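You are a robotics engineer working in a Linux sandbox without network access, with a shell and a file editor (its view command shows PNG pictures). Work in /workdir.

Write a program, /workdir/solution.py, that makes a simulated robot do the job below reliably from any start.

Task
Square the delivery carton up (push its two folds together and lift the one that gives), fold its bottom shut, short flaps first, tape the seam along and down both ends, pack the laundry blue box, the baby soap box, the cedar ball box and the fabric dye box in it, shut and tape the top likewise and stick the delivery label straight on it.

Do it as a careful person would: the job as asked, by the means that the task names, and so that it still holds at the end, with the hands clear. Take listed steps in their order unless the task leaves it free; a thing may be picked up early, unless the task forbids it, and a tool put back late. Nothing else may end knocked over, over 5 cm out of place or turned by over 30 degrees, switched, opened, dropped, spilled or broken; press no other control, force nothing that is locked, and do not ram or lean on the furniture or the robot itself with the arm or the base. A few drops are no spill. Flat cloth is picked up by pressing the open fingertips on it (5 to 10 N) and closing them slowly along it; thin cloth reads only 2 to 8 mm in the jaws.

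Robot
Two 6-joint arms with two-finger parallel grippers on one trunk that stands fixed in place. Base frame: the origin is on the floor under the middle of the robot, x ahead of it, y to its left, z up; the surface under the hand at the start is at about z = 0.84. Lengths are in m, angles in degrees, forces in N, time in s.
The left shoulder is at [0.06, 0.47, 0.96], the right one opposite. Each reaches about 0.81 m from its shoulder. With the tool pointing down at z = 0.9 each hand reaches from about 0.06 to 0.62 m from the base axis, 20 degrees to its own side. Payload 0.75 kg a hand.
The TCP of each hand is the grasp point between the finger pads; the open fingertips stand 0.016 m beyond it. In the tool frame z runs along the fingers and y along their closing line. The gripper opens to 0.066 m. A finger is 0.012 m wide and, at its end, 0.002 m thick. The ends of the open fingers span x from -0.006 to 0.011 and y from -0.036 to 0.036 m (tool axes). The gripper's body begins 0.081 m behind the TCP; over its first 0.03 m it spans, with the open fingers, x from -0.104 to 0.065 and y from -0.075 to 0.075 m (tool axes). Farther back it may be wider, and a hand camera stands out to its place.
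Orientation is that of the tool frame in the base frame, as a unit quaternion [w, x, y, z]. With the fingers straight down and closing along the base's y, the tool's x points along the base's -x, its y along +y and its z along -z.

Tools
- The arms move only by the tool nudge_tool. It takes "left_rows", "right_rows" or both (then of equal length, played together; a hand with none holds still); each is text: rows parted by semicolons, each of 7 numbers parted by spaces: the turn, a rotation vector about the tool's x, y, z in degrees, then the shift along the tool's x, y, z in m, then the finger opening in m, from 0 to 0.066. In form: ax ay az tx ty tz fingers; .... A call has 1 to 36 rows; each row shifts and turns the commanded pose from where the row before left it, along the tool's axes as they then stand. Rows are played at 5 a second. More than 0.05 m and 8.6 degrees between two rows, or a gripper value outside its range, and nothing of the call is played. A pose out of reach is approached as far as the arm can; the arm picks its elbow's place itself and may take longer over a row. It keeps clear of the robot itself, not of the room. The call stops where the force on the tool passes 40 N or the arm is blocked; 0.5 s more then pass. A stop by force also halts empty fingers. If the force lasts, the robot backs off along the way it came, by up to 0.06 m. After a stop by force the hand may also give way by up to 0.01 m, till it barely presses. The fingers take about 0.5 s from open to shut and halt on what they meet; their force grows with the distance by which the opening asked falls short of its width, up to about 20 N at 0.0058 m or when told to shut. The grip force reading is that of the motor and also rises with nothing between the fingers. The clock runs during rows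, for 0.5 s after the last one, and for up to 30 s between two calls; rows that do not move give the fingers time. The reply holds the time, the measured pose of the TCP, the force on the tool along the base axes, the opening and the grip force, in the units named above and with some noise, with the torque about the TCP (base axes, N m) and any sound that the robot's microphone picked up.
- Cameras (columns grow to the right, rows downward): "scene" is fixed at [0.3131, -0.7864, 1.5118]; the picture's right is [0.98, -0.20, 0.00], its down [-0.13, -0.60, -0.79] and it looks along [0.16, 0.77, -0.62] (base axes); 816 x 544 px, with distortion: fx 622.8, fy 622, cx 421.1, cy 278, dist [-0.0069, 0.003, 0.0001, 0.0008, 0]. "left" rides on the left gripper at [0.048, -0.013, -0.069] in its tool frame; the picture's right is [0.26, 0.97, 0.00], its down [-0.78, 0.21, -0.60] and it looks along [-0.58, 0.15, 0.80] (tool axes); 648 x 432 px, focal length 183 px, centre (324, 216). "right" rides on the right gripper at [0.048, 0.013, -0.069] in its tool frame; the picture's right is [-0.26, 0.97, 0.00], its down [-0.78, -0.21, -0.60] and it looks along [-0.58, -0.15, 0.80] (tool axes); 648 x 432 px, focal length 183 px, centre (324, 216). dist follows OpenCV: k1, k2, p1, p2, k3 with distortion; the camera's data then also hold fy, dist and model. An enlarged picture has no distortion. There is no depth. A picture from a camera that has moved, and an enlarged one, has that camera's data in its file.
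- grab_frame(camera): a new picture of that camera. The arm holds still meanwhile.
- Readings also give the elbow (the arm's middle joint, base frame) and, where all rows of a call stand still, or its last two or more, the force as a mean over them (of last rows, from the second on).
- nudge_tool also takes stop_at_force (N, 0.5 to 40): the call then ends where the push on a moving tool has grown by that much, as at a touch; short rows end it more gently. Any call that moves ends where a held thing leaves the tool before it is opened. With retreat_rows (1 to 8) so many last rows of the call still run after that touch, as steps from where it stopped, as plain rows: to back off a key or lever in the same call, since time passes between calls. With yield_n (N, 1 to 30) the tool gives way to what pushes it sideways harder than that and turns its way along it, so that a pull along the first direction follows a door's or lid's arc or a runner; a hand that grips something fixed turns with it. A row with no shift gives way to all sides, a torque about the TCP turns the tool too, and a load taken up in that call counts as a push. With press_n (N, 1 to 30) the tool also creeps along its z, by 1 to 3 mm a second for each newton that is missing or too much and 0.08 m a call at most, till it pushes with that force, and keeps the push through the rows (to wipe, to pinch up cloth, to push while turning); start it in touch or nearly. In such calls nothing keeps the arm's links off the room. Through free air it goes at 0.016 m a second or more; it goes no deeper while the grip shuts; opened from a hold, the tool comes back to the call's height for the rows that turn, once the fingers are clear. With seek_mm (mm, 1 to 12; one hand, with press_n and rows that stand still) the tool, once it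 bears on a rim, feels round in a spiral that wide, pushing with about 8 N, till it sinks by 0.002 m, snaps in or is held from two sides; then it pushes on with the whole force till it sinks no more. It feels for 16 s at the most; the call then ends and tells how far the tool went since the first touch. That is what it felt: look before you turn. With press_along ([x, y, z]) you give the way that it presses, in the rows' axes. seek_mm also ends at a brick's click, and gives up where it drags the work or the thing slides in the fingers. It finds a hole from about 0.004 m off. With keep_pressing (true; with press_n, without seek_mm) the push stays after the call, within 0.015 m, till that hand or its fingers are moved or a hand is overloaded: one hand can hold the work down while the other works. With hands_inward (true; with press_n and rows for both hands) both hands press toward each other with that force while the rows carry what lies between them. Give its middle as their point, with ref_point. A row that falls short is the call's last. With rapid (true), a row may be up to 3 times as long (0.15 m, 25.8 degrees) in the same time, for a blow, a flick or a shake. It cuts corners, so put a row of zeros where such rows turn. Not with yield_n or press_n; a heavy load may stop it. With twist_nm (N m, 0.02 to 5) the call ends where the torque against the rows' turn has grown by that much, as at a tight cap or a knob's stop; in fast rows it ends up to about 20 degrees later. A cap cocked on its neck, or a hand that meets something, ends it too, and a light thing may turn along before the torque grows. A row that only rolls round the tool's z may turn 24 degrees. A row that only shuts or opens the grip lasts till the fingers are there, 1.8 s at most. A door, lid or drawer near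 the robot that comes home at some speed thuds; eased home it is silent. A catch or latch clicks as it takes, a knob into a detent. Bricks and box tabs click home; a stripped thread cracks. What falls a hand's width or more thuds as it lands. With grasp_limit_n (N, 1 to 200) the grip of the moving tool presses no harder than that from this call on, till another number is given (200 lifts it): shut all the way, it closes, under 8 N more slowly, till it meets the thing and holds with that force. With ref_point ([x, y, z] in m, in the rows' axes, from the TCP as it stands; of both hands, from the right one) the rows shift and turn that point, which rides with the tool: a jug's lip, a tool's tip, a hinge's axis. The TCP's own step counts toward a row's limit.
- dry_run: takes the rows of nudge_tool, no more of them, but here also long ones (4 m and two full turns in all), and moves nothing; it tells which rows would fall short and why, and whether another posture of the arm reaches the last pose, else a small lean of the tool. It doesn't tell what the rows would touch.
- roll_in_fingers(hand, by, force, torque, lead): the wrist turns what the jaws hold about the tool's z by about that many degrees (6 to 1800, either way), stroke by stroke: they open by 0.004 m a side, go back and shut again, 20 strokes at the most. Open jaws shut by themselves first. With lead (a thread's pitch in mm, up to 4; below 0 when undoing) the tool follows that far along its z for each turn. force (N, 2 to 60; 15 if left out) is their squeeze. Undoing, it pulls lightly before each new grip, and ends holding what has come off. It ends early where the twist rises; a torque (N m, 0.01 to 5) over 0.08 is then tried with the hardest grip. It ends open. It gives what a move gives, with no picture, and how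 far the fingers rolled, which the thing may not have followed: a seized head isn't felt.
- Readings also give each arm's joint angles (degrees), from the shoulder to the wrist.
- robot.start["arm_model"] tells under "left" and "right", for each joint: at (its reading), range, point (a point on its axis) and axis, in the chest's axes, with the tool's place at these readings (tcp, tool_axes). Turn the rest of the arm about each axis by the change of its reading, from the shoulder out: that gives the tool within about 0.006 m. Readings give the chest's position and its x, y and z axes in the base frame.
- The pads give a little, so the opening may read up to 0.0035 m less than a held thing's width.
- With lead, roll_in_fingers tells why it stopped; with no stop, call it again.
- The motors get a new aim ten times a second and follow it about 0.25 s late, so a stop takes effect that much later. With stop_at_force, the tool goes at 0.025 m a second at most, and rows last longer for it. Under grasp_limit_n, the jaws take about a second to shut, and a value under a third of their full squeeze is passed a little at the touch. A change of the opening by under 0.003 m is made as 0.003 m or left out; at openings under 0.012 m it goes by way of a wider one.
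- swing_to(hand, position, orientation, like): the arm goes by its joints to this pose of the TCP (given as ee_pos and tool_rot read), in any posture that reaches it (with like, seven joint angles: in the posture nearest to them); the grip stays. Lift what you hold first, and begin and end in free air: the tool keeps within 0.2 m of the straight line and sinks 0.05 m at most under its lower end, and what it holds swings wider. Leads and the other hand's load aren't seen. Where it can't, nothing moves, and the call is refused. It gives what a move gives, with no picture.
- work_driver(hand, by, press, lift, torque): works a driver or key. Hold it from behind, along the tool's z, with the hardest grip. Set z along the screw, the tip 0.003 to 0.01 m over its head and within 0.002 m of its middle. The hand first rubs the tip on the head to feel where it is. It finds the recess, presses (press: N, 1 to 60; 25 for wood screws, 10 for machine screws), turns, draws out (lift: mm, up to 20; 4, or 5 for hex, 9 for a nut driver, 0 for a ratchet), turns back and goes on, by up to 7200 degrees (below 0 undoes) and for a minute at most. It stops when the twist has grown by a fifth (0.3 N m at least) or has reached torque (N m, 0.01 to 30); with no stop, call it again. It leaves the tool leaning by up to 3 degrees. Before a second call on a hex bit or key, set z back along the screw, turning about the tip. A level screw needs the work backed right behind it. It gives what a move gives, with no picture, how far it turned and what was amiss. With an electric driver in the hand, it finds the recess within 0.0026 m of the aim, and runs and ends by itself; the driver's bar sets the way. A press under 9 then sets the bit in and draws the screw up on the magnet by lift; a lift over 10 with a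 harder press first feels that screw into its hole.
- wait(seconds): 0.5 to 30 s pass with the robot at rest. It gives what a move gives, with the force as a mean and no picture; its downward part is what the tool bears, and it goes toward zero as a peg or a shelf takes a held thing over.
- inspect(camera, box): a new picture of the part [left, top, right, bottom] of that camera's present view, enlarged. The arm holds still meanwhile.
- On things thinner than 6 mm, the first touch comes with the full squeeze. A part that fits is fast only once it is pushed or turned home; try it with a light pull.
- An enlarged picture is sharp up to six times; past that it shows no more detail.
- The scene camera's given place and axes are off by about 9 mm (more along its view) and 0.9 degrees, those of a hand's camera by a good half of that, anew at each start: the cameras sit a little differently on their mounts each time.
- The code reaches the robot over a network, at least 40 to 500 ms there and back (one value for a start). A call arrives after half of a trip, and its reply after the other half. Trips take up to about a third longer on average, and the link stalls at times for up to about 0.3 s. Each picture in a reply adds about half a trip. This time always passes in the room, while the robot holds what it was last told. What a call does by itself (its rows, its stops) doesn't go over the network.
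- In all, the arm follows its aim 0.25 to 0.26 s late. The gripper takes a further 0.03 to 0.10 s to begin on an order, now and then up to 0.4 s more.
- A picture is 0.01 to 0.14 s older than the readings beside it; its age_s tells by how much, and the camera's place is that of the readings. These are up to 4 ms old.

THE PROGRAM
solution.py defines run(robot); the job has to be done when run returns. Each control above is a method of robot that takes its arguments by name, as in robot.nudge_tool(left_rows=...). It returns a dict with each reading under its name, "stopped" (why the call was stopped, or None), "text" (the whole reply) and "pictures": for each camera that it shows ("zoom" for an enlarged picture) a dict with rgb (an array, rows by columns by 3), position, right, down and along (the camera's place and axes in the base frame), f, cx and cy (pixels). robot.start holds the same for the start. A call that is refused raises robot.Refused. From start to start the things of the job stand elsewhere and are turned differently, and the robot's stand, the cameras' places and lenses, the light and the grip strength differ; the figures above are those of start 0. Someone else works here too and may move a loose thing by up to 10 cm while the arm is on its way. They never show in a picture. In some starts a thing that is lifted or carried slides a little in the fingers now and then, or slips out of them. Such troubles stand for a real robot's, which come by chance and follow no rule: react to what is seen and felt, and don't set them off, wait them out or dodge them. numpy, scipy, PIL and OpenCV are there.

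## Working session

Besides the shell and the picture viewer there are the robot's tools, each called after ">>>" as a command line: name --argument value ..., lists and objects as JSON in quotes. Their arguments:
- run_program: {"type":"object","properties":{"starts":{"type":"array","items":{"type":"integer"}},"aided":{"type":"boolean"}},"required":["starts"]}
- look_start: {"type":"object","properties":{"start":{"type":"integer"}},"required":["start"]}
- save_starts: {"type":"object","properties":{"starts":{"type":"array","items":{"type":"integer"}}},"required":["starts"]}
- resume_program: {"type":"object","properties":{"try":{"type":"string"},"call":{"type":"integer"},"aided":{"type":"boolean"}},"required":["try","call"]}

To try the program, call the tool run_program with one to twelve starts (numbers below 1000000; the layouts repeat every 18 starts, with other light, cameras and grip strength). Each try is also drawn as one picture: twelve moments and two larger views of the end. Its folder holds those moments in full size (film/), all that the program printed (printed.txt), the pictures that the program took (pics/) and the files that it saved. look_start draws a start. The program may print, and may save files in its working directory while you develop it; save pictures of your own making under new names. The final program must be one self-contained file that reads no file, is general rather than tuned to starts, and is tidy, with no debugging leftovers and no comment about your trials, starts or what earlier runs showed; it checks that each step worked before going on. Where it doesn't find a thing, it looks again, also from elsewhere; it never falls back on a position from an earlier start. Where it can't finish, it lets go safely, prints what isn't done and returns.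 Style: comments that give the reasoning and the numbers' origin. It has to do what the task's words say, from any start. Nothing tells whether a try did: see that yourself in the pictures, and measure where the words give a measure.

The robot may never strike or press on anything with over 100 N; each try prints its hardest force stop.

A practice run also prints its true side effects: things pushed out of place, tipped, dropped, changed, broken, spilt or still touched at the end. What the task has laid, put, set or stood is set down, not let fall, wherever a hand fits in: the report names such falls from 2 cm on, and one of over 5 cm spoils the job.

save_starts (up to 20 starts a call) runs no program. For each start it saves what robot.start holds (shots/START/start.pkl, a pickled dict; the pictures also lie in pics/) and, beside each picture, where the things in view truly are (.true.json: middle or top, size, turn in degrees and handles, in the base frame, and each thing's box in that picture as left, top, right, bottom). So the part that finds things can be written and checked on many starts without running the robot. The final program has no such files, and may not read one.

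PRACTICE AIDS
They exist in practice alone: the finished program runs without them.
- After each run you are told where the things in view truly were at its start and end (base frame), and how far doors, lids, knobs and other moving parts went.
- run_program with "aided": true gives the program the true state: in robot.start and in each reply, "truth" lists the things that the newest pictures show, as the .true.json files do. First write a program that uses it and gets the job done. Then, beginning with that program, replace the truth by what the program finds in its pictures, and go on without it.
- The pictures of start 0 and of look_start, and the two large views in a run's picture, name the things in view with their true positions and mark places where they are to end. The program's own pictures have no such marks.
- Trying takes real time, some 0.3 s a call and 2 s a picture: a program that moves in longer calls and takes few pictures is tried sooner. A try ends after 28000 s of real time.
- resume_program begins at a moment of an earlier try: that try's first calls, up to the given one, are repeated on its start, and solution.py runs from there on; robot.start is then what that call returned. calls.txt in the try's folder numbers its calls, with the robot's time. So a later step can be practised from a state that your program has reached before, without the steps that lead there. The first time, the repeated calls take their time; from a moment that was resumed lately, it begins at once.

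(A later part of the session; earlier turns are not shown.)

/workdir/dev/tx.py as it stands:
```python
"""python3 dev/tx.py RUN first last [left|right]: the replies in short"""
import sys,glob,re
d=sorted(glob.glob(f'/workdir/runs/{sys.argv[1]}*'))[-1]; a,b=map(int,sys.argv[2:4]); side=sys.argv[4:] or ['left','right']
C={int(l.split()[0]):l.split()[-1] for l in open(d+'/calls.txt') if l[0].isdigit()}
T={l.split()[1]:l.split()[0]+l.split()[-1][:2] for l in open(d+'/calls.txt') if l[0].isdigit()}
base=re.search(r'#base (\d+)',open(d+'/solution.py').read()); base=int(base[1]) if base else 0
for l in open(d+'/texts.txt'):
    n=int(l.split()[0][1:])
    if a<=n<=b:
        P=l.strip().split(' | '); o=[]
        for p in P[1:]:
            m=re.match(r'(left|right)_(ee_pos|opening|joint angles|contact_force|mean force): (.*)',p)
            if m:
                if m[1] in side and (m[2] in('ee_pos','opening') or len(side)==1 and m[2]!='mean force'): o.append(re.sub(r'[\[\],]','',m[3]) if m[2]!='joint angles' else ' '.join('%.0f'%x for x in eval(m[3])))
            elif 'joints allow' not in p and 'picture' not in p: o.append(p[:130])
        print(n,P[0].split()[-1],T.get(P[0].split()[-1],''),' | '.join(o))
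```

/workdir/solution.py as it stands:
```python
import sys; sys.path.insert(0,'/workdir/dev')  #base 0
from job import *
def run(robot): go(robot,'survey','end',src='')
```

```bash
cd /workdir; cat src/c_things.py src/m_close.py; sed -n 14,70p runs/112_start22/log.txt
```

```text
from b_arm import *
# ---------------------------------------------------------------- the things

TABLE = 0.84
CARD = 0.0035
LONG, WIDE, FLAP = 0.22, 0.15, 0.076  # the carton inside, and the length of its flaps
HINGE = (0.0505, 0.0467)  # the long and the short flaps' creases, from the middle of the walls
END, SIDE, LID = LONG / 2 + CARD, WIDE / 2 + CARD, HINGE[0] + CARD / 2  # half the shut carton's outside
BOTTOM, TOP = 0, 1
FAR, RIGHT, NEAR, LEFT = range(4)  # the walls, as the carton stands before the robot


class Carton:
    """Four walls and eight flaps. Its axes: x along the seam, z from bottom to top, from the middle of the walls.

    Walls count round from the one that starts on the table. `shear` is 2 degrees flat and 90 square;
    a flap is at 0 in line with its wall and at 90 shut."""

    name, colours, holder = 'carton', ['card', 'tape'], None

    def __init__(self, pose, shear=2.0, flaps=None):
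        self.pose, self.shear = pose, shear
        self.flaps = np.zeros((2, 4)) if flaps is None else np.array(flaps, float)

    def walls(self):
        """Per wall: the middle of its card, its direction, its outward normal and its length."""
        side = vec(-cosd(self.shear), sind(self.shear), 0) * WIDE
        corners = [LONG / 2 * X - side / 2, -LONG / 2 * X - side / 2, -LONG / 2 * X + side / 2, LONG / 2 * X + side / 2]
        for a, b in zip(corners, corners[1:] + corners[:1]):
            along = unit(b - a)
            out = vec(-along[1], along[0], 0)
            yield (a + b) / 2 + out * CARD / 2, along, out, norm(b - a)

    def blocks(self):
        """Per wall three blocks: the wall, its bottom flap and its top flap."""
        parts = []
        for i, (middle, along, out, length) in enumerate(self.walls()):
            parts.append(block(middle, (length, CARD, 2 * HINGE[i % 2]), np.column_stack([along, out, Z])))
            for end, up in ((BOTTOM, -Z), (TOP, Z)):
                c, s = cosd(self.flaps[end, i]), sind(self.flaps[end, i])
                parts.append(block(middle + up * HINGE[i % 2] + (up * c - out * s) * FLAP / 2,
                                   (length - 2 * CARD, CARD, FLAP),
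                                   np.column_stack([along, out * c + up * s, up * c - out * s])))
        return self.pose(np.array(parts))

    def flap(self, wall, angle):
        """The axes of an upper flap at that angle: along its crease, out to its edge, out of its outer face."""
        middle, along, out, _ = list(self.walls())[wall]
        c, s = cosd(angle), sind(angle)
        return self.pose * Pose(middle + Z * HINGE[wall % 2], np.column_stack([along, Z * c - out * s, out * c + Z * s]))

    def copy(self):
        return Carton(self.pose, self.shear, self.flaps)

    def come_to_rest(self):
        """Stand level on the table again, after a hand has tipped it."""
        self.pose = Pose(self.pose.p, rot_z(self.seam))
        self.pose += Z * (TABLE - self.blocks()[..., 2].min())

    def touch(self, wall, angle, along, radius, R, opening, face=1):
        """The tool's pose with the fingers just touching an upper flap, on its outer (1) or inner (-1) face."""
        flap = self.flap(wall, angle)
        pose = tip(flap((along, radius, 0)), R)
        points = (flap.inv() * pose)(finger_points(opening, 5))
        over = (np.abs(points[:, 0]) < (LONG, WIDE)[wall % 2] / 2 - CARD) & (np.abs(points[:, 1] - FLAP / 2) < FLAP / 2)
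        return pose + flap.R[:, 2] * face * (CARD / 2 - (points[over, 2] * face).min())

    @property
    def lies(self):
        return abs(self.pose.R[2, 2]) < 0.5

    @property
    def seam(self):
        return heading(self.pose.R[:, 0])


LYING = np.column_stack([Y, Z, X])  # the lying carton's axes in those of its place


def lying(place, shear):
    """The carton lying on its long wall. `place` is the middle of that wall's underside; its x points to the top."""
    return Carton(place * Pose((0, -cosd(shear) * WIDE / 2, CARD + sind(shear) * WIDE / 2), LYING), shear)


def place_of(carton):
    return carton.pose * lying(Pose(), carton.shear).pose.inv()


# The tape gun's axes: x from the handle to the nose, y toward the roll, from the middle of its outline.
ROLLER, ROLLER_RADIUS = vec(0.141, -0.0495, 0), 0.0125
ROLL, ROLL_RADIUS = vec(0.035, 0.0085, 0), 0.054
HANDLE = vec(-0.072, -0.0165, 0)  # where it is held
GUN_BLOCKS = np.array([span((-0.153, -0.02), (-0.028, -0.005), (-0.015, 0.015)),
                       span((-0.019, 0.089), (-0.046, 0.063), (-0.03, 0.03)),
                       span((0.089, 0.154), (-0.062, -0.01), (-0.03, 0.03))])
# What shows red or orange of it: the handle, and the roll as a prism of 20 sides.
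GUN_SHAPE = np.array([span((-0.153, -0.029), (-0.0275, -0.0055), (-0.015, 0.015))]
                     + [block(ROLL, (1.99 * ROLL_RADIUS, 0.315 * ROLL_RADIUS, 0.048), rot_z(a)) for a in range(0, 180, 18)])
BOARD = 0.011  # the boards' thickness
LABEL = vec(0.114, 0.076, 0.0004)
FEEDER = vec(0.118, 0.12, 0.075)
GOODS = (('laundry blue box', 'blue', (0.07, 0.042, 0.036)), ('baby soap box', 'pink', (0.08, 0.046, 0.034)),
         ('cedar ball box', 'green', (0.074, 0.044, 0.038)), ('fabric dye box', 'purple', (0.066, 0.04, 0.032)))


class Thing:
    """A rigid thing: a cuboid of that size with x along its length, unless its parts are given."""

    def __init__(self, name, colours, size, parts=None, shape=None, handle=0 * X):
        self.name, self.colours, self.size, self.handle = name, colours, vec(*size), handle
        self.parts = block((0, 0, 0), size)[None] if parts is None else parts
        self.shape = self.parts if shape is None else shape  # the parts that have its colours
        self.pose = self.holder = self.in_hand = self.pinch = None

    def blocks(self):
        return (self.holder.pose * self.in_hand if self.holder else self.pose)(self.parts)
from l_square import *
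# ---------------------------------------------------------------- shutting an end


CREASED = 84  # short flaps that rest any higher jam the long ones
WRIST_LIMIT = 117  # the level right hand turns no farther left than this, beside the carton


def crease_force(bend):
    """A long crease takes about 7.5 N at 58 mm, once it is bent by 20 degrees; a short one two thirds of that."""
    return 7.5 * min(max(bend / 20, 0), 1)


class Closing:
    """Folds the flaps of the end that faces up."""

    def fold_short_flaps(self):
        # Both flaps are pushed at once, so the forces cancel; two fingertips on each keep the open tube square.
        carton, rig = self.carton, self.rig
        taped = carton.flaps[BOTTOM, NEAR] > 45
        grip = {self.left: OPEN, self.right: 0.012 if taped else OPEN}

        def at(arm, angle):
            wall = LEFT if arm is self.left else RIGHT
            R = (aim(carton.seam - 180, np.interp(angle, (0, 90), (28, 37))) if arm is self.left
                 else aim(min(carton.seam, WRIST_LIMIT if taped else 180), np.interp(angle, (0, 90), (12, 42))))
            pose = carton.touch(wall, angle, 0, np.interp(angle, (30, 100), (0.058, 0.05)), R, grip[arm])
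            return pose, -carton.flap(wall, angle).R[:, 2] * crease_force(angle) * 0.66

        for arm in (self.right, self.left):
            self.travel(arm, at(arm, -25)[0] + 0.02 * Z, grip[arm])
        self.carton_stays()
        rig.move({arm: [arm.pressing(*at(arm, angle)) for angle in sweep(-25, 104)] for arm in rig.arms}, speed=0.08)
        self.dwell()
        rig.move({arm: [at(arm, angle)[0] for angle in sweep(100, 35)] for arm in rig.arms}, speed=0.1)
        rig.move({arm: arm.goal.ahead(-0.03) + 0.03 * Z for arm in rig.arms})
        carton.flaps[TOP, [LEFT, RIGHT]] = 66

    def dwell(self):
        """Card that is held bent for ten seconds keeps six tenths of the bend."""
        self.rig.take(self.robot.wait(seconds=10))

    def crease_short_flaps(self):
        for wall in (RIGHT, LEFT):
            bend = self.carton.flaps[TOP, wall]
            if bend <= CREASED:
                self.crease_short_flap(wall, 0.017 if bend < 75 else 0.011)

    def crease_short_flap(self, wall, opening):
        """Bend a short flap far into the empty carton, so that it stays shut by itself.

        The right fingers go down astride the wall and close: the forces stay within the hand."""
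        carton, rig, right = self.carton, self.rig, self.right
        side = 1 if wall == LEFT else -1
        down = tip(carton.pose((side * (END - 0.006), -0.012, HINGE[1] - 0.023)), aim(carton.seam - 90, 80))
        self.travel(right, tip(down.ahead(TIP).p + 0.08 * Z, aim(carton.seam - 90, 72)), OPEN)
        rig.settle(right)
        rig.move({right: [down, opening]}, speed=0.06, hold=1)
        self.dwell()
        rig.move({right: [OPEN, tip(down.ahead(TIP).p + 0.08 * Z, aim(carton.seam - 90, 72))]}, speed=0.08)
        carton.flaps[TOP, wall] = 89

    def long_flap(self, arm, angle, along, begin=None):
        """Where a hand is when it has pushed its long flap to that angle; with `begin`, leaning into the push."""
        carton = self.carton
        if arm is self.left:
            # The fingers are turned toward the flap by more than they taper, so that their tip is what touches.
            wall, R = FAR, aim(carton.seam - 204, np.interp(angle, (20, 90), (18, 31)))
            pose = carton.touch(FAR, angle, -along, np.interp(angle, (50, 90), (0.06, 0.064)), R, 0)
        else:
            wall, R = NEAR, aim(carton.seam - 90, np.interp(angle, (-50, 0, 90), (22, 40, 55)))
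            pose = carton.touch(NEAR, angle, along, np.interp(angle, (30, 90), (0.06, 0.05)), R, OPEN)
        if begin is None:
            return pose
        return arm.pressing(pose, -carton.flap(wall, angle).R[:, 2] * crease_force(angle - begin))

    def long_flap_place(self, begin):
        """How far left of the middle the long flaps are pushed: as little as the left arm's reach allows."""
        return next((along for along in (0.03, 0.045, 0.06, 0.072) if self.left.stretch(
            self.long_flap(self.left, min(begin - 15, 0), along)) < REACH), 0.085)

    def fold_long_flaps(self):
        carton, rig, left, right = self.carton, self.rig, self.left, self.right
        along = self.long_flap_place(0)
        for arm, grip in ((right, OPEN), (left, 0)):
            self.travel(arm, self.long_flap(arm, -18, along) + 0.02 * Z, grip)
        self.carton_stays()
        rig.move({arm: self.long_flap(arm, -18, along) for arm in rig.arms})
        rig.settle(*rig.arms)
        rig.move({arm: [self.long_flap(arm, angle, along, 0) for angle in sweep(-18, 92)] for arm in rig.arms}, speed=0.06)
        self.release_long_flaps({left: along, right: along})

    def release_long_flaps(self, along):
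        carton, rig = self.carton, self.rig
        self.dwell()
        rig.move({arm: [self.long_flap(arm, angle, along[arm]) for angle in sweep(85, 30)] for arm in rig.arms}, speed=0.1)
        rig.move({arm: arm.goal.ahead(-0.04) + 0.02 * Z for arm in rig.arms})
        carton.flaps[TOP] = 54, 90, 54, 90

    def wedge(self, height):
        return tip(self.carton.pose((0, 0.028, HINGE[1] + height)), aim(self.carton.seam - 90, 82))

    def hold_short_flaps(self):
        """The right jaws spread between the edges of the short flaps and take them down.

        The edges catch on the tapering fingers and press the jaws together like a toggle. The jaws yield step by step,
        so that it does not snap through. Their opening tells how far up the fingers the edges sit."""
        carton, rig, right = self.carton, self.rig, self.right
        self.travel(right, self.wedge(FLAP * cosd(carton.flaps[TOP, [LEFT, RIGHT]].min()) + 0.03), 0.03)
        self.carton_stays()
        rig.settle(right)
        rig.move({right: [self.wedge(0.017), OPEN]}, speed=0.06, hold=1)
        depth, grip = 0.014, OPEN
        for _ in range(10):
            rig.move({right: (self.wedge(-depth), grip)}, speed=0.04)
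            caught = np.interp((LONG + CARD - right.opening) / 2 - FLAP, FINGER[:, 3], TIP - FINGER[:, 0])
            lack = (right.pose.p - self.wedge(-caught).p)[2]
            self.note(f'wedge {depth:.4f} {caught:.4f} {lack:.4f}')
            if lack < 0.001:
                break
            depth, grip = depth + min(lack, 0.004), min(grip, right.opening + 0.004)
        if lack > 0.006:
            raise Trouble('the short flaps do not go down')
        carton.flaps[TOP, [LEFT, RIGHT]] = 90

    def fold_long_flaps_over_goods(self):
        """Over the goods the short flaps cannot be bent far enough to stay shut, and standing up they would jam the
        long ones. So the right hand holds them, and the carton, while the left one folds the far flap over them.
        Then the left hand holds that down while the right one folds the near flap."""
        carton, rig, left, right = self.carton, self.rig, self.left, self.right
        far, near = carton.flaps[TOP, [FAR, NEAR]]
        along = self.long_flap_place(far)
        if near < 10:
            self.hold_short_flaps()
        self.travel(left, self.long_flap(left, far - 16, along) + 0.01 * Z, 0)
        rig.settle(left)
        rig.move({left: [self.long_flap(left, angle, along, far) for angle in sweep(far - 16, 90)]}, speed=0.06)
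        rig.move({left: left.pressing(self.long_flap(left, 90, along), -21 * Z)}, speed=0.04)
        if left.pose.p[2] > self.long_flap(left, 90, along).p[2] + 0.015:
            raise Trouble('the far flap does not go down')
        carton.flaps[TOP, FAR] = 90
        if near < 10:
            rig.move({right: [0.03, self.wedge(0.09)]}, speed=0.08)
        self.travel(right, self.long_flap(right, near - 16, along - 0.03), OPEN, like=vec(60, 0, 120, -40, 40, 50))
        rig.settle(right)
        rig.move({right: [self.long_flap(right, angle, along - 0.03, near) for angle in sweep(near - 16, 92)]}, speed=0.06)
        self.release_long_flaps({left: along, right: along - 0.03})
== square call 57 t=81 made 56
[63] see carton 0.95 [545 -241 846] s 90 sh 2 [0 0 0 0] err [-0.1 -0.5 0.1] -0.1 0.1 [0 0 0 0]
[80] see carton 0.99 [550 -235 847] s 87 sh 3 [0 0 0 0] err [-0.2 0.4 0.4] -0.1 0.5 [0 0 0 0]
! square the carton up: not yet
[86] see carton 0.95 [550 -236 846] s 87 sh 2 [0 0 0 0] err [-0.1 -0.7 0.2] -0.1 0.4 [0 0 0 0]
[112] see carton 0.96 [558 -162 919] s 86 sh 88 [0 0 0 0] err [0.1 -0.2 -0. ] 0.2 0.0 [0 0 0 0]
! square the carton up: not yet
[118] see carton 0.93 [558 -163 919] s 86 sh 88 [0 0 0 0] err [0.1 -0.8 0.3] 0.2 0.1 [0 0 0 0]
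[131] see carton 0.81 [431 -160 967] s 119 sh 91 [-1 -2 -1 1] err [0.5 -0.2 0.3] 0.5 0.2 [-1 -1 0 1]
== short call 131 t=167 made 130
[138] see carton 0.83 [429 -160 966] s 118 sh 91 [0 -3 0 1] err [-1.5 -0.2 0.1] 0.0 -0.3 [0 -2 1 1]
[147] see carton 0.83 [428 -161 967] s 120 sh 92 [-1 68 -1 65] err [-0.6 -0.3 0.3] 0.2 0.4 [-1 2 0 -1]
== crease call 147 t=190 made 146
[168] see carton 0.79 [432 -162 967] s 120 sh 92 [1 88 -3 89] err [0.3 0.2 0.2] -0.2 -0.3 [1 2 -2 9]
== long call 168 t=218 made 167
[176] see carton 0.87 [433 -162 966] s 120 sh 92 [1 88 -3 89] err [0.7 0.1 -0. ] -0.3 -0.3 [1 2 -2 9]
[190] see carton 0.74 [508 -141 966] s 137 sh 93 [43 90 44 90] err [0.9 -1. 0.2] 0.4 0.2 [1 2 37 3]
! fold the long bottom flaps: not yet
! slide the carton back: the right hand cannot reach the end of the carton
 at call 190 shift_carton:32 < <lambda>:68 < attempt:79
[199] see carton 0.74 [508 -141 966] s 137 sh 93 [43 91 47 90] err [0.7 -0.9 -0. ] 0.3 0.3 [1 2 40 3]
[205] see carton 0.86 [507 -140 966] s 137 sh 93 [40 91 7 90] err [-0.4 0.4 -0.2] -0.1 0.3 [-1 2 -1 2]
[216] see carton 0.79 [510 -141 966] s 137 sh 93 [50 90 56 90] err [0.6 -0.7 0.2] 0.4 0.4 [2 1 49 3]
== tape call 216 t=280 made 215
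! slide the carton back: the right hand cannot reach the end of the carton
 at call 216 shift_carton:32 < <lambda>:68 < attempt:79
[225] see carton 0.79 [510 -141 966] s 137 sh 93 [50 90 56 90] err [0.6 -0.9 0.2] 0.3 0.3 [2 1 49 3]
[227] see gun 0.81 err [4.2 1.3 -0. ] yaw 0.2
[229] see gun 0.84 err [3.2 1.5 -0. ] yaw 0.4
[240] see gun 0.78 err [2.6 0.4 -0. ] yaw 0.7
[242] see gun 0.57 err [2.4 0.8 -0. ] yaw 0.6
[251] see gun held 0.65 roller err [-3 -1 -2] piv 14.6 true 15.0 [-70 20 -21]
! tape the bottom: the gun has slid in the jaws
 at call 251 check_gun:97 < take_gun:80 < tape:212 < <lambda>:45 < attempt:79
[259] see gun held 0.68 roller err [-5 -1 -7] piv 14.0 true 15.4 [-70 20 -20]
[273] see carton 0.80 [510 -141 966] s 137 sh 93 [50 90 55 90] err [0.6 -0.8 0.1] 0.3 0.3 [2 1 47 3]
! tape the bottom: not yet
! slide the carton back: the right hand cannot reach the end of the carton
 at call 273 shift_carton:32 < <lambda>:68 < attempt:79
[282] see carton 0.79 [510 -141 966] s 137 sh 93 [50 90 55 90] err [0.3 -0.8 0.1] 0.3 0.1 [2 1 47 3]
[284] see gun 0.82 err [2.4 0.8 -0.1] yaw 0.4
[286] see gun 0.53 err [3.2 0.8 -0.1] yaw 0.2
[296] see gun held 0.69 roller err [-3 -2 4] piv 0.2 true -0.1 [-70 18 -55]
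[301] see carton 0.68 [510 -142 966] s 137 sh 92 [48 91 70 90] err [0.5 -1.7 0. ] 0.2 -0.2 [0 2 62 3]
! tape the bottom: the right hand has no free way to [0.807 -0.345 1.147]
 at call 302 travel:77 < travel:27 < tape_first_wall:236 < tape:215 < <lambda>:45 < attempt:79
[311] see gun held 0.51 roller err [-2 -2 -1] piv 0.6 true 1.0 [-70 19 -52]
[323] see carton 0.79 [501 -145 966] s 140 sh 92 [55 90 60 90] err [0.6 -0.3 0.2] 0.1 0.0 [2 1 52 4]
! tape the bottom: not yet
! slide the carton back: the right hand cannot reach the end of the carton
 at call 323 shift_carton:32 < <lambda>:68 < attempt:79
[332] see carton 0.78 [501 -146 967] s 140 sh 93 [55 90 59 90] err [0.6 -0.5 0.3] 0.1 0.2 [2 1 52 4]
[334] see gun 0.78 err [2.7 0.5 -0. ] yaw 0.8
[336] see gun 0.58 err [3.1 0.5 -0.1] yaw 0.7
[348] see gun held 0.68 roller err [-2 -3 3] piv -0.5 true -0.9 [-70 18 -55]
[353] see carton 0.67 [500 -146 966] s 140 sh 93 [51 90 67 90] err [-0.4 -1.1 0.2] 0.0 0.3 [-1 2 60 4]
! tape the bottom: the right hand has no free way to [0.808 -0.334 1.147]
```

```bash
cd /workdir/dev; python3 tr.py 112_start22 168 190; python3 tx.py 112_start22 168 192 | cut -c1-200; grep -h -A3 "== long" ../runs/109*/log.txt ../runs/11[12]*/log.txt | grep -v "==" | grep -v '^--'
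```

```text
168 dC -3 -3 0 / 0.0 -0.0 -0.4 sh93 0 86 -1 80 | L 199 -67 108 | R -26 169 146 op 66 66
169 dC 0 0 0 / 0.0 -0.0 0.2 sh93 0 86 -1 80 | L 199 -68 109 | R 75 150 168 op 66 66
170 dC 0 0 0 / 0.0 -0.0 0.2 sh93 0 86 -1 80 | L 199 -68 109 | R 76 99 74 op 66 66
171 dC 0 0 0 / 0.0 -0.0 0.2 sh93 0 86 -1 80 | L 199 -68 109 | R 76 99 73 op 0 66
172 dC 0 0 0 / 0.0 -0.0 0.2 sh93 0 86 -1 80 | L 121 -129 151 | R 76 99 72 op 0 66
173 dC 0 0 0 / 0.0 -0.0 0.2 sh93 0 86 -1 80 | L 70 -106 74 | R 76 99 72 op 0 66
174 dC 0 0 0 / 0.0 -0.1 0.2 sh93 0 86 -1 80 | L 70 -106 73 | R 76 99 72 op 0 66
175 dC 0 0 0 / 0.0 -0.0 0.2 sh93 0 86 -1 80 | L 70 -106 74 | R 76 99 72 op 0 66
176 dC 0 0 0 / 0.0 -0.0 0.2 sh93 0 86 -1 80 | L 70 -106 74 | R 76 99 72 op 0 66
177 dC 0 0 0 / 0.0 -0.0 0.2 sh93 0 86 -1 80 | L 69 -106 51 | R 75 99 54 op 0 66
178 dC 0 0 0 / 0.0 -0.0 0.2 sh93 0 86 -1 80 | L 69 -104 50 | R 75 99 53 op 0 66
179 dC 0 0 0 / 0.0 -0.0 0.2 sh93 0 86 -1 80 | L 68 -107 54 | R 75 99 53 op 0 66
180 dC 0 0 0 / 0.0 -0.0 0.2 sh93 0 86 -1 80 | L 68 -107 56 | R 75 99 53 op 0 66
181 dC -7 -73 0 / 2.7 0.6 23.0 sh93 86 90 7 90 | L 91 26 4 | R 109 67 -2 op 0 66
182 dC -7 -75 -1 / 2.2 0.6 23.0 sh93 85 90 7 90 | L 92 27 4 | R 109 67 -2 op 0 66
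183 dC -18 -76 0 / -0.0 0.0 17.1 sh92 41 88 7 87 | L 92 -1 56 | R 126 92 49 op 0 66
184 dC -18 -76 0 / 0.1 -0.0 17.0 sh92 41 88 7 87 | L 119 -27 89 | R 135 119 97 op 0 66
185 dC -18 -76 0 / 0.1 -0.0 17.0 sh92 41 88 7 87 | L 120 -26 89 | R 135 120 98 op 66 66
186 dC -18 -76 0 / 0.1 -0.0 17.0 sh92 41 88 7 87 | L 240 9 106 | R 135 119 99 op 66 66
187 dC -18 -76 0 / 0.0 -0.0 17.0 sh92 41 88 7 87 | L 240 9 106 | R 135 119 99 op 66 66
188 dC -18 -76 0 / 0.0 -0.0 17.0 sh92 41 88 7 87 | L 240 9 106 | R 61 234 144 op 66 66
189 dC -18 -76 0 / 0.0 -0.0 17.0 sh92 41 88 7 87 | L 240 9 106 | R 61 234 144 op 66 66
190 dC -18 -76 0 / 0.0 -0.0 17.0 sh92 41 88 7 87 | L 240 9 106 | R 61 234 144 op 66 66
168 taken  
169 299.9 168sw 0.3892 0.0589 1.1438 | 0.066 | 0.252 -0.1775 1.1971 | 0.0658
170 301.2 169sw 0.3892 0.059 1.144 | 0.066 | 0.2941 -0.1504 1.1031 | 0.0658
171 303.0 170nu 0.3894 0.0589 1.1441 | 0.0 | 0.2946 -0.1505 1.1018 | 0.0658
172 304.7 171sw 0.485 0.0301 1.1833 | 0.0 | 0.2945 -0.1505 1.1012 | 0.0658
173 305.9 172sw 0.4934 -0.0257 1.1061 | 0.0 | 0.2945 -0.1506 1.1009 | 0.0658
174 taken  
175 taken  
176 taken  
177 308.2 176nu 0.4939 -0.0268 1.0838 | 0.0 | 0.2948 -0.1512 1.0822 | 0.0658
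178 309.4 177nu 0.4925 -0.0273 1.0832 | 0.0 | 0.2949 -0.1513 1.0817 | 0.0658
179 310.3 178nu 0.4956 -0.0266 1.0865 | 0.0 | 0.2947 -0.1513 1.0815 | 0.0658
180 311.3 179nu 0.4954 -0.0271 1.0883 | 0.0 | 0.2947 -0.1513 1.0811 | 0.0658
181 316.2 180nu 0.417 -0.0754 1.0383 | 0.0 | 0.3644 -0.1201 1.0339 | 0.066
182 327.0 181wa 0.4161 -0.0755 1.0375 | 0.0 | 0.3655 -0.1193 1.0324 | 0.066
183 330.2 182nu 0.4456 -0.054 1.0881 | 0.0 | 0.3419 -0.1242 1.0805 | 0.0658
184 331.5 183nu 0.4428 -0.0171 1.1217 | 0.0 | 0.317 -0.1382 1.1283 | 0.0658
185 333.3 184nu 0.4418 -0.0165 1.1208 | 0.0657 | 0.3166 -0.1388 1.1296 | 0.0658
186 335.6 185sw 0.3215 0.033 1.1359 | 0.0657 | 0.3165 -0.1386 1.1306 | 0.0658
187 taken  
188 337.5 187sw 0.3211 0.0332 1.1356 | 0.0657 | 0.2972 -0.2738 1.177 | 0.0658
189 taken  
190 taken  
191 341.9 190nu 0.3202 0.0339 1.1355 | 0.0657 | 0.2979 -0.274 1.1771 | 0.0658
192 344.3 191nu 0.32 0.0341 1.1355 | 0.0657 | 0.279 -0.2908 1.2791 | 0.0658
[149] see carton 0.91 [377 -157 966] s 123 sh 92 [2 89 -1 93] err [0.7 1.8 -0.2] -0.8 -0.6 [2 3 -1 0]
[163] see carton 0.78 [377 -160 966] s 124 sh 92 [54 90 51 90] err [0.4 0.4 0. ] 0.3 0.3 [1 2 -2 2]
[152] see carton 0.90 [379 -179 966] s 118 sh 92 [1 89 -2 92] err [1.1 0.6 -0.3] -0.6 -0.1 [1 0 -2 1]
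[163] see carton 0.78 [379 -178 966] s 119 sh 93 [54 90 52 90] err [1. 0.1 -0.3] -0.0 0.1 [1 1 -1 -1]
[152] see carton 0.87 [381 -159 966] s 122 sh 92 [0 89 0 89] err [-0.1 0.6 0. ] -0.1 0.4 [0 1 0 -1]
[166] see carton 0.89 [381 -161 966] s 122 sh 92 [56 90 52 90] err [1. -0.3 0.1] 0.4 0.1 [3 2 -1 0]
[178] see carton 0.88 [384 -154 966] s 118 sh 93 [0 89 -2 89] err [-0. -0.4 -0.3] -0.2 0.4 [0 4 -1 0]
[192] see carton 0.86 [384 -155 966] s 118 sh 92 [57 90 51 90] err [0.9 -0.3 -0.1] 0.5 0.6 [4 2 -2 1]
[165] see carton 0.82 [441 -179 966] s 116 sh 92 [2 90 -1 93] err [1.2 0.7 -0.5] -0.3 -0.8 [2 -1 -1 -3]
[179] see carton 0.81 [453 -180 966] s 125 sh 92 [56 90 52 92] err [1.1 -0.1 -0. ] 0.1 -0.1 [3 -1 -1 -4]
[150] see carton 0.93 [378 -159 966] s 123 sh 93 [0 89 -1 90] err [-0.8 0.7 -0.1] -0.0 -0.1 [0 1 -1 -1]
[163] see carton 0.86 [379 -162 967] s 122 sh 92 [54 90 51 90] err [0.2 -0.1 0.3] 0.1 0.1 [1 1 -2 1]
[150] see carton 0.91 [381 -159 967] s 124 sh 93 [1 89 -1 89] err [0.2 0.9 0.2] -0.2 -0.0 [1 -1 -1 -3]
[161] see carton 0.82 [380 -161 967] s 125 sh 93 [57 90 52 90] err [0.9 0.3 0.2] 0.4 0.2 [4 0 -1 0]
[150] see carton 0.96 [372 -152 967] s 122 sh 92 [1 89 -2 89] err [0. 1.7 0.2] -0.1 -0.2 [1 3 -1 -4]
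[164] see carton 0.86 [372 -154 966] s 122 sh 92 [55 90 51 90] err [0.8 0.9 0.1] 0.4 0.2 [2 2 -2 2]
[149] see carton 0.95 [376 -155 966] s 121 sh 92 [2 89 -2 91] err [1. 1.4 -0.1] -0.8 -0.4 [2 1 -2 3]
[161] see carton 0.75 [376 -155 966] s 122 sh 93 [55 90 51 90] err [0.6 0. 0.1] 0.4 0.5 [2 0 -2 0]
[152] see carton 0.70 [413 -159 966] s 123 sh 94 [-5 89 -1 88] err [-1.1 -2. 0.1] 1.4 1.0 [-5 2 0 2]
[166] see carton 0.78 [412 -160 967] s 121 sh 93 [54 90 51 90] err [0.5 -1.1 0.2] 0.1 1.2 [1 2 -2 2]
[160] see carton 0.90 [374 -160 966] s 124 sh 92 [2 89 -1 89] err [0.6 1.5 0.1] -0.2 -0.7 [2 3 -1 -5]
[174] see carton 0.78 [375 -161 966] s 125 sh 91 [57 90 51 90] err [1. 0.7 0.2] 0.5 0.0 [4 2 -2 1]
[151] see carton 0.93 [378 -164 966] s 123 sh 94 [0 89 0 89] err [-1.1 0.5 -0.2] 0.1 1.0 [0 1 0 2]
[162] see carton 0.85 [376 -166 966] s 123 sh 93 [55 90 52 90] err [-0.1 -0.2 -0.1] 0.2 0.0 [2 1 -1 1]
[157] see carton 0.86 [372 -152 966] s 123 sh 92 [2 85 -2 89] err [0.6 0.8 0.2] 0.1 -0.3 [2 0 -2 -4]
[171] see carton 0.78 [373 -154 966] s 124 sh 92 [55 90 51 90] err [0.5 0.1 0.2] 0.1 0.0 [2 2 -2 2]
[152] see carton 0.92 [370 -156 966] s 125 sh 92 [2 89 -1 89] err [0.5 0.9 0.1] -0.6 -0.4 [2 3 -1 -4]
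[166] see carton 0.87 [370 -159 967] s 126 sh 91 [56 90 51 90] err [0.8 0.4 0.3] 0.5 -0.3 [3 2 -2 2]
[176] see carton 0.87 [433 -162 966] s 120 sh 92 [1 88 -3 89] err [0.7 0.1 -0. ] -0.3 -0.3 [1 2 -2 9]
[190] see carton 0.74 [508 -141 966] s 137 sh 93 [43 90 44 90] err [0.9 -1. 0.2] 0.4 0.2 [1 2 37 3]
! fold the long bottom flaps: not yet
```

```bash
cd /workdir/dev; python3 tr.py 112_start22 147 164; python3 tx.py 112_start22 147 164 | cut -c1-200; python3 tr.py 112_start13 130 146
```

```text
147 dC 0 2 0 / 0.1 0.0 1.6 sh92 0 66 -1 66 | L 210 -2 110 | R -29 164 149 op 66 66
148 dC 0 -1 0 / -0.0 0.1 -0.1 sh92 0 66 -1 66 | L 211 -2 111 | R -107 -12 53 op 66 66
149 dC 0 -1 0 / -0.0 0.1 -0.1 sh92 0 66 -1 66 | L 211 -2 111 | R -108 -13 52 op 66 66
150 dC 0 -1 0 / -0.0 0.1 -0.1 sh92 0 66 -1 66 | L 211 -2 111 | R -109 -12 52 op 66 66
151 dC 0 -1 0 / -0.0 0.1 -0.1 sh92 0 66 -1 66 | L 211 -2 111 | R -105 -13 52 op 66 66
152 dC -2 1 0 / 0.0 -0.1 0.6 sh91 0 140 -1 66 | L 213 -6 111 | R -104 -14 -19 op 66 18
153 dC -2 1 0 / 0.0 -0.1 0.7 sh91 0 143 -1 66 | L 214 -6 112 | R -105 -14 -21 op 66 17
154 dC -3 2 0 / 0.1 0.0 0.5 sh91 0 86 -1 66 | L 215 -6 113 | R -104 -13 52 op 66 66
155 dC -3 2 0 / 0.1 -0.0 0.5 sh91 0 86 -1 66 | L 215 -6 113 | R 53 32 87 op 66 66
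156 dC -3 2 0 / 0.0 -0.0 0.6 sh91 0 86 -1 66 | L 215 -6 113 | R 110 -14 54 op 66 66
157 dC -3 2 0 / 0.0 -0.0 0.6 sh91 0 86 -1 66 | L 215 -6 113 | R 110 -16 51 op 66 66
158 dC -3 2 0 / 0.0 -0.0 0.6 sh91 0 86 -1 66 | L 215 -6 114 | R 110 -16 50 op 66 66
159 dC -3 2 0 / 0.0 -0.0 0.6 sh91 0 86 -1 66 | L 215 -6 114 | R 110 -15 51 op 66 66
160 dC 3 3 2 / -2.3 3.1 -0.1 sh93 0 86 -1 142 | L 201 -11 122 | R 105 -16 -20 op 66 18  in row 10 (right hand): the held thing left the tool; the commanded pose is now the measured one
161 dC 2 3 2 / -1.9 2.6 -0.1 sh93 0 86 -1 141 | L 203 -10 121 | R 105 -15 -20 op 66 18
162 dC 2 2 2 / -1.8 2.5 -0.1 sh92 0 86 -1 141 | L 204 -9 122 | R 105 -15 -20 op 66 18
163 dC -3 -3 0 / 0.0 0.0 -0.4 sh93 0 86 -1 80 | L 215 2 115 | R 109 -10 48 op 66 66
164 dC -3 -3 0 / 0.0 -0.0 -0.4 sh93 0 86 -1 80 | L 199 -67 108 | R 110 -9 50 op 66 66
147 taken  
148 248.5 147sw 0.3192 0.0367 1.1401 | 0.066 | 0.49 -0.2494 1.0869 | 0.0655
149 249.5 148nu 0.3192 0.0367 1.1403 | 0.066 | 0.4917 -0.2495 1.0855 | 0.0655
150 250.4 149nu 0.3192 0.0368 1.1405 | 0.066 | 0.4909 -0.2502 1.0862 | 0.0655
151 251.3 150nu 0.3191 0.0368 1.1406 | 0.066 | 0.4898 -0.2467 1.0854 | 0.0655
152 254.5 151nu 0.3187 0.0368 1.1412 | 0.066 | 0.4922 -0.2465 1.0142 | 0.0177
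153 265.2 152wa 0.3182 0.0375 1.1426 | 0.066 | 0.4924 -0.2468 1.0124 | 0.0173
154 268.7 153nu 0.3181 0.0376 1.143 | 0.066 | 0.4898 -0.2482 1.0854 | 0.066
155 270.2 154sw 0.3179 0.0377 1.1433 | 0.066 | 0.3702 -0.1368 1.1215 | 0.066
156 271.4 155sw 0.3179 0.0378 1.1434 | 0.066 | 0.3798 -0.0641 1.0879 | 0.066
157 272.4 156nu 0.3179 0.0378 1.1435 | 0.066 | 0.3809 -0.0625 1.0854 | 0.066
158 273.4 157nu 0.3178 0.0378 1.1436 | 0.066 | 0.3811 -0.0622 1.0844 | 0.066
159 274.3 158nu 0.3178 0.0379 1.1437 | 0.066 | 0.3799 -0.0631 1.0858 | 0.066
160 277.7 159nu 0.3173 0.0383 1.1435 | 0.066 | 0.3799 -0.0607 1.0117 | 0.0175 | stopped in row 10 (right hand): the held thing left the tool; the commanded pose is now the measured one
161 278.8 160nu 0.3173 0.0383 1.1438 | 0.066 | 0.3811 -0.0619 1.0122 | 0.0177
162 289.6 161wa 0.3174 0.038 1.1451 | 0.066 | 0.3817 -0.0617 1.0122 | 0.0177
163 292.9 162nu 0.3174 0.038 1.1452 | 0.066 | 0.3811 -0.0633 1.0822 | 0.0658
164 294.4 163sw 0.3883 0.0593 1.1426 | 0.066 | 0.3806 -0.0633 1.0841 | 0.0658
130 dC 0 -2 0 / -0.1 0.0 0.2 sh92 0 66 0 66 | L 209 -23 108 | R -106 -10 51 op 66 66
131 dC -5 -2 0 / -0.0 -0.1 0.8 sh92 0 142 0 65 | L 213 -26 108 | R -103 -10 -22 op 66 18
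132 dC -5 -1 0 / -0.0 -0.1 0.8 sh92 0 146 0 65 | L 214 -27 110 | R -103 -9 -25 op 66 18
133 dC -8 0 0 / -0.1 -0.0 0.5 sh92 0 88 0 65 | L 218 -26 111 | R -101 -10 53 op 66 66
134 dC -8 0 0 / -0.0 -0.0 0.5 sh92 0 88 0 65 | L 218 -26 111 | R -99 20 147 op 66 66
135 dC -8 0 0 / 0.0 -0.1 0.5 sh92 0 88 0 65 | L 218 -26 111 | R 115 -13 51 op 66 66
136 dC -2 0 5 / -0.2 2.7 0.2 sh92 0 88 0 141 | L 205 -26 116 | R 108 -13 -21 op 66 17
137 dC -3 0 4 / -0.1 2.3 0.2 sh92 0 88 0 145 | L 207 -25 117 | R 109 -13 -23 op 66 17
138 dC -3 -1 0 / -0.0 -0.0 0.3 sh93 0 88 0 88 | L 214 -25 113 | R 110 -12 54 op 66 66
139 dC -3 -1 0 / -0.0 -0.0 0.3 sh93 0 88 0 88 | L 190 -91 109 | R 111 -12 55 op 66 66
140 dC -3 -1 0 / -0.0 -0.0 0.3 sh93 0 88 0 88 | L 190 -91 109 | R 111 -12 55 op 66 66
141 dC -4 -1 0 / -0.0 -0.0 0.3 sh93 0 88 0 88 | L 190 -92 110 | R -29 167 148 op 66 66
142 dC -4 -1 0 / -0.0 -0.0 0.3 sh93 0 88 0 88 | L 190 -92 110 | R -29 167 148 op 66 66
143 dC -4 -1 0 / -0.0 -0.0 0.3 sh93 0 88 0 88 | L 190 -92 110 | R -29 167 148 op 66 66
144 dC 0 -1 0 / -0.0 -0.1 0.0 sh93 0 88 0 88 | L 190 -92 110 | R 33 151 166 op 66 66
145 dC 0 -1 0 / -0.0 -0.1 0.0 sh93 0 88 0 88 | L 190 -92 110 | R 33 101 74 op 66 66
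146 dC 0 -1 0 / -0.0 -0.1 0.0 sh93 0 88 0 88 | L 190 -92 110 | R 32 101 72 op 0 66
```

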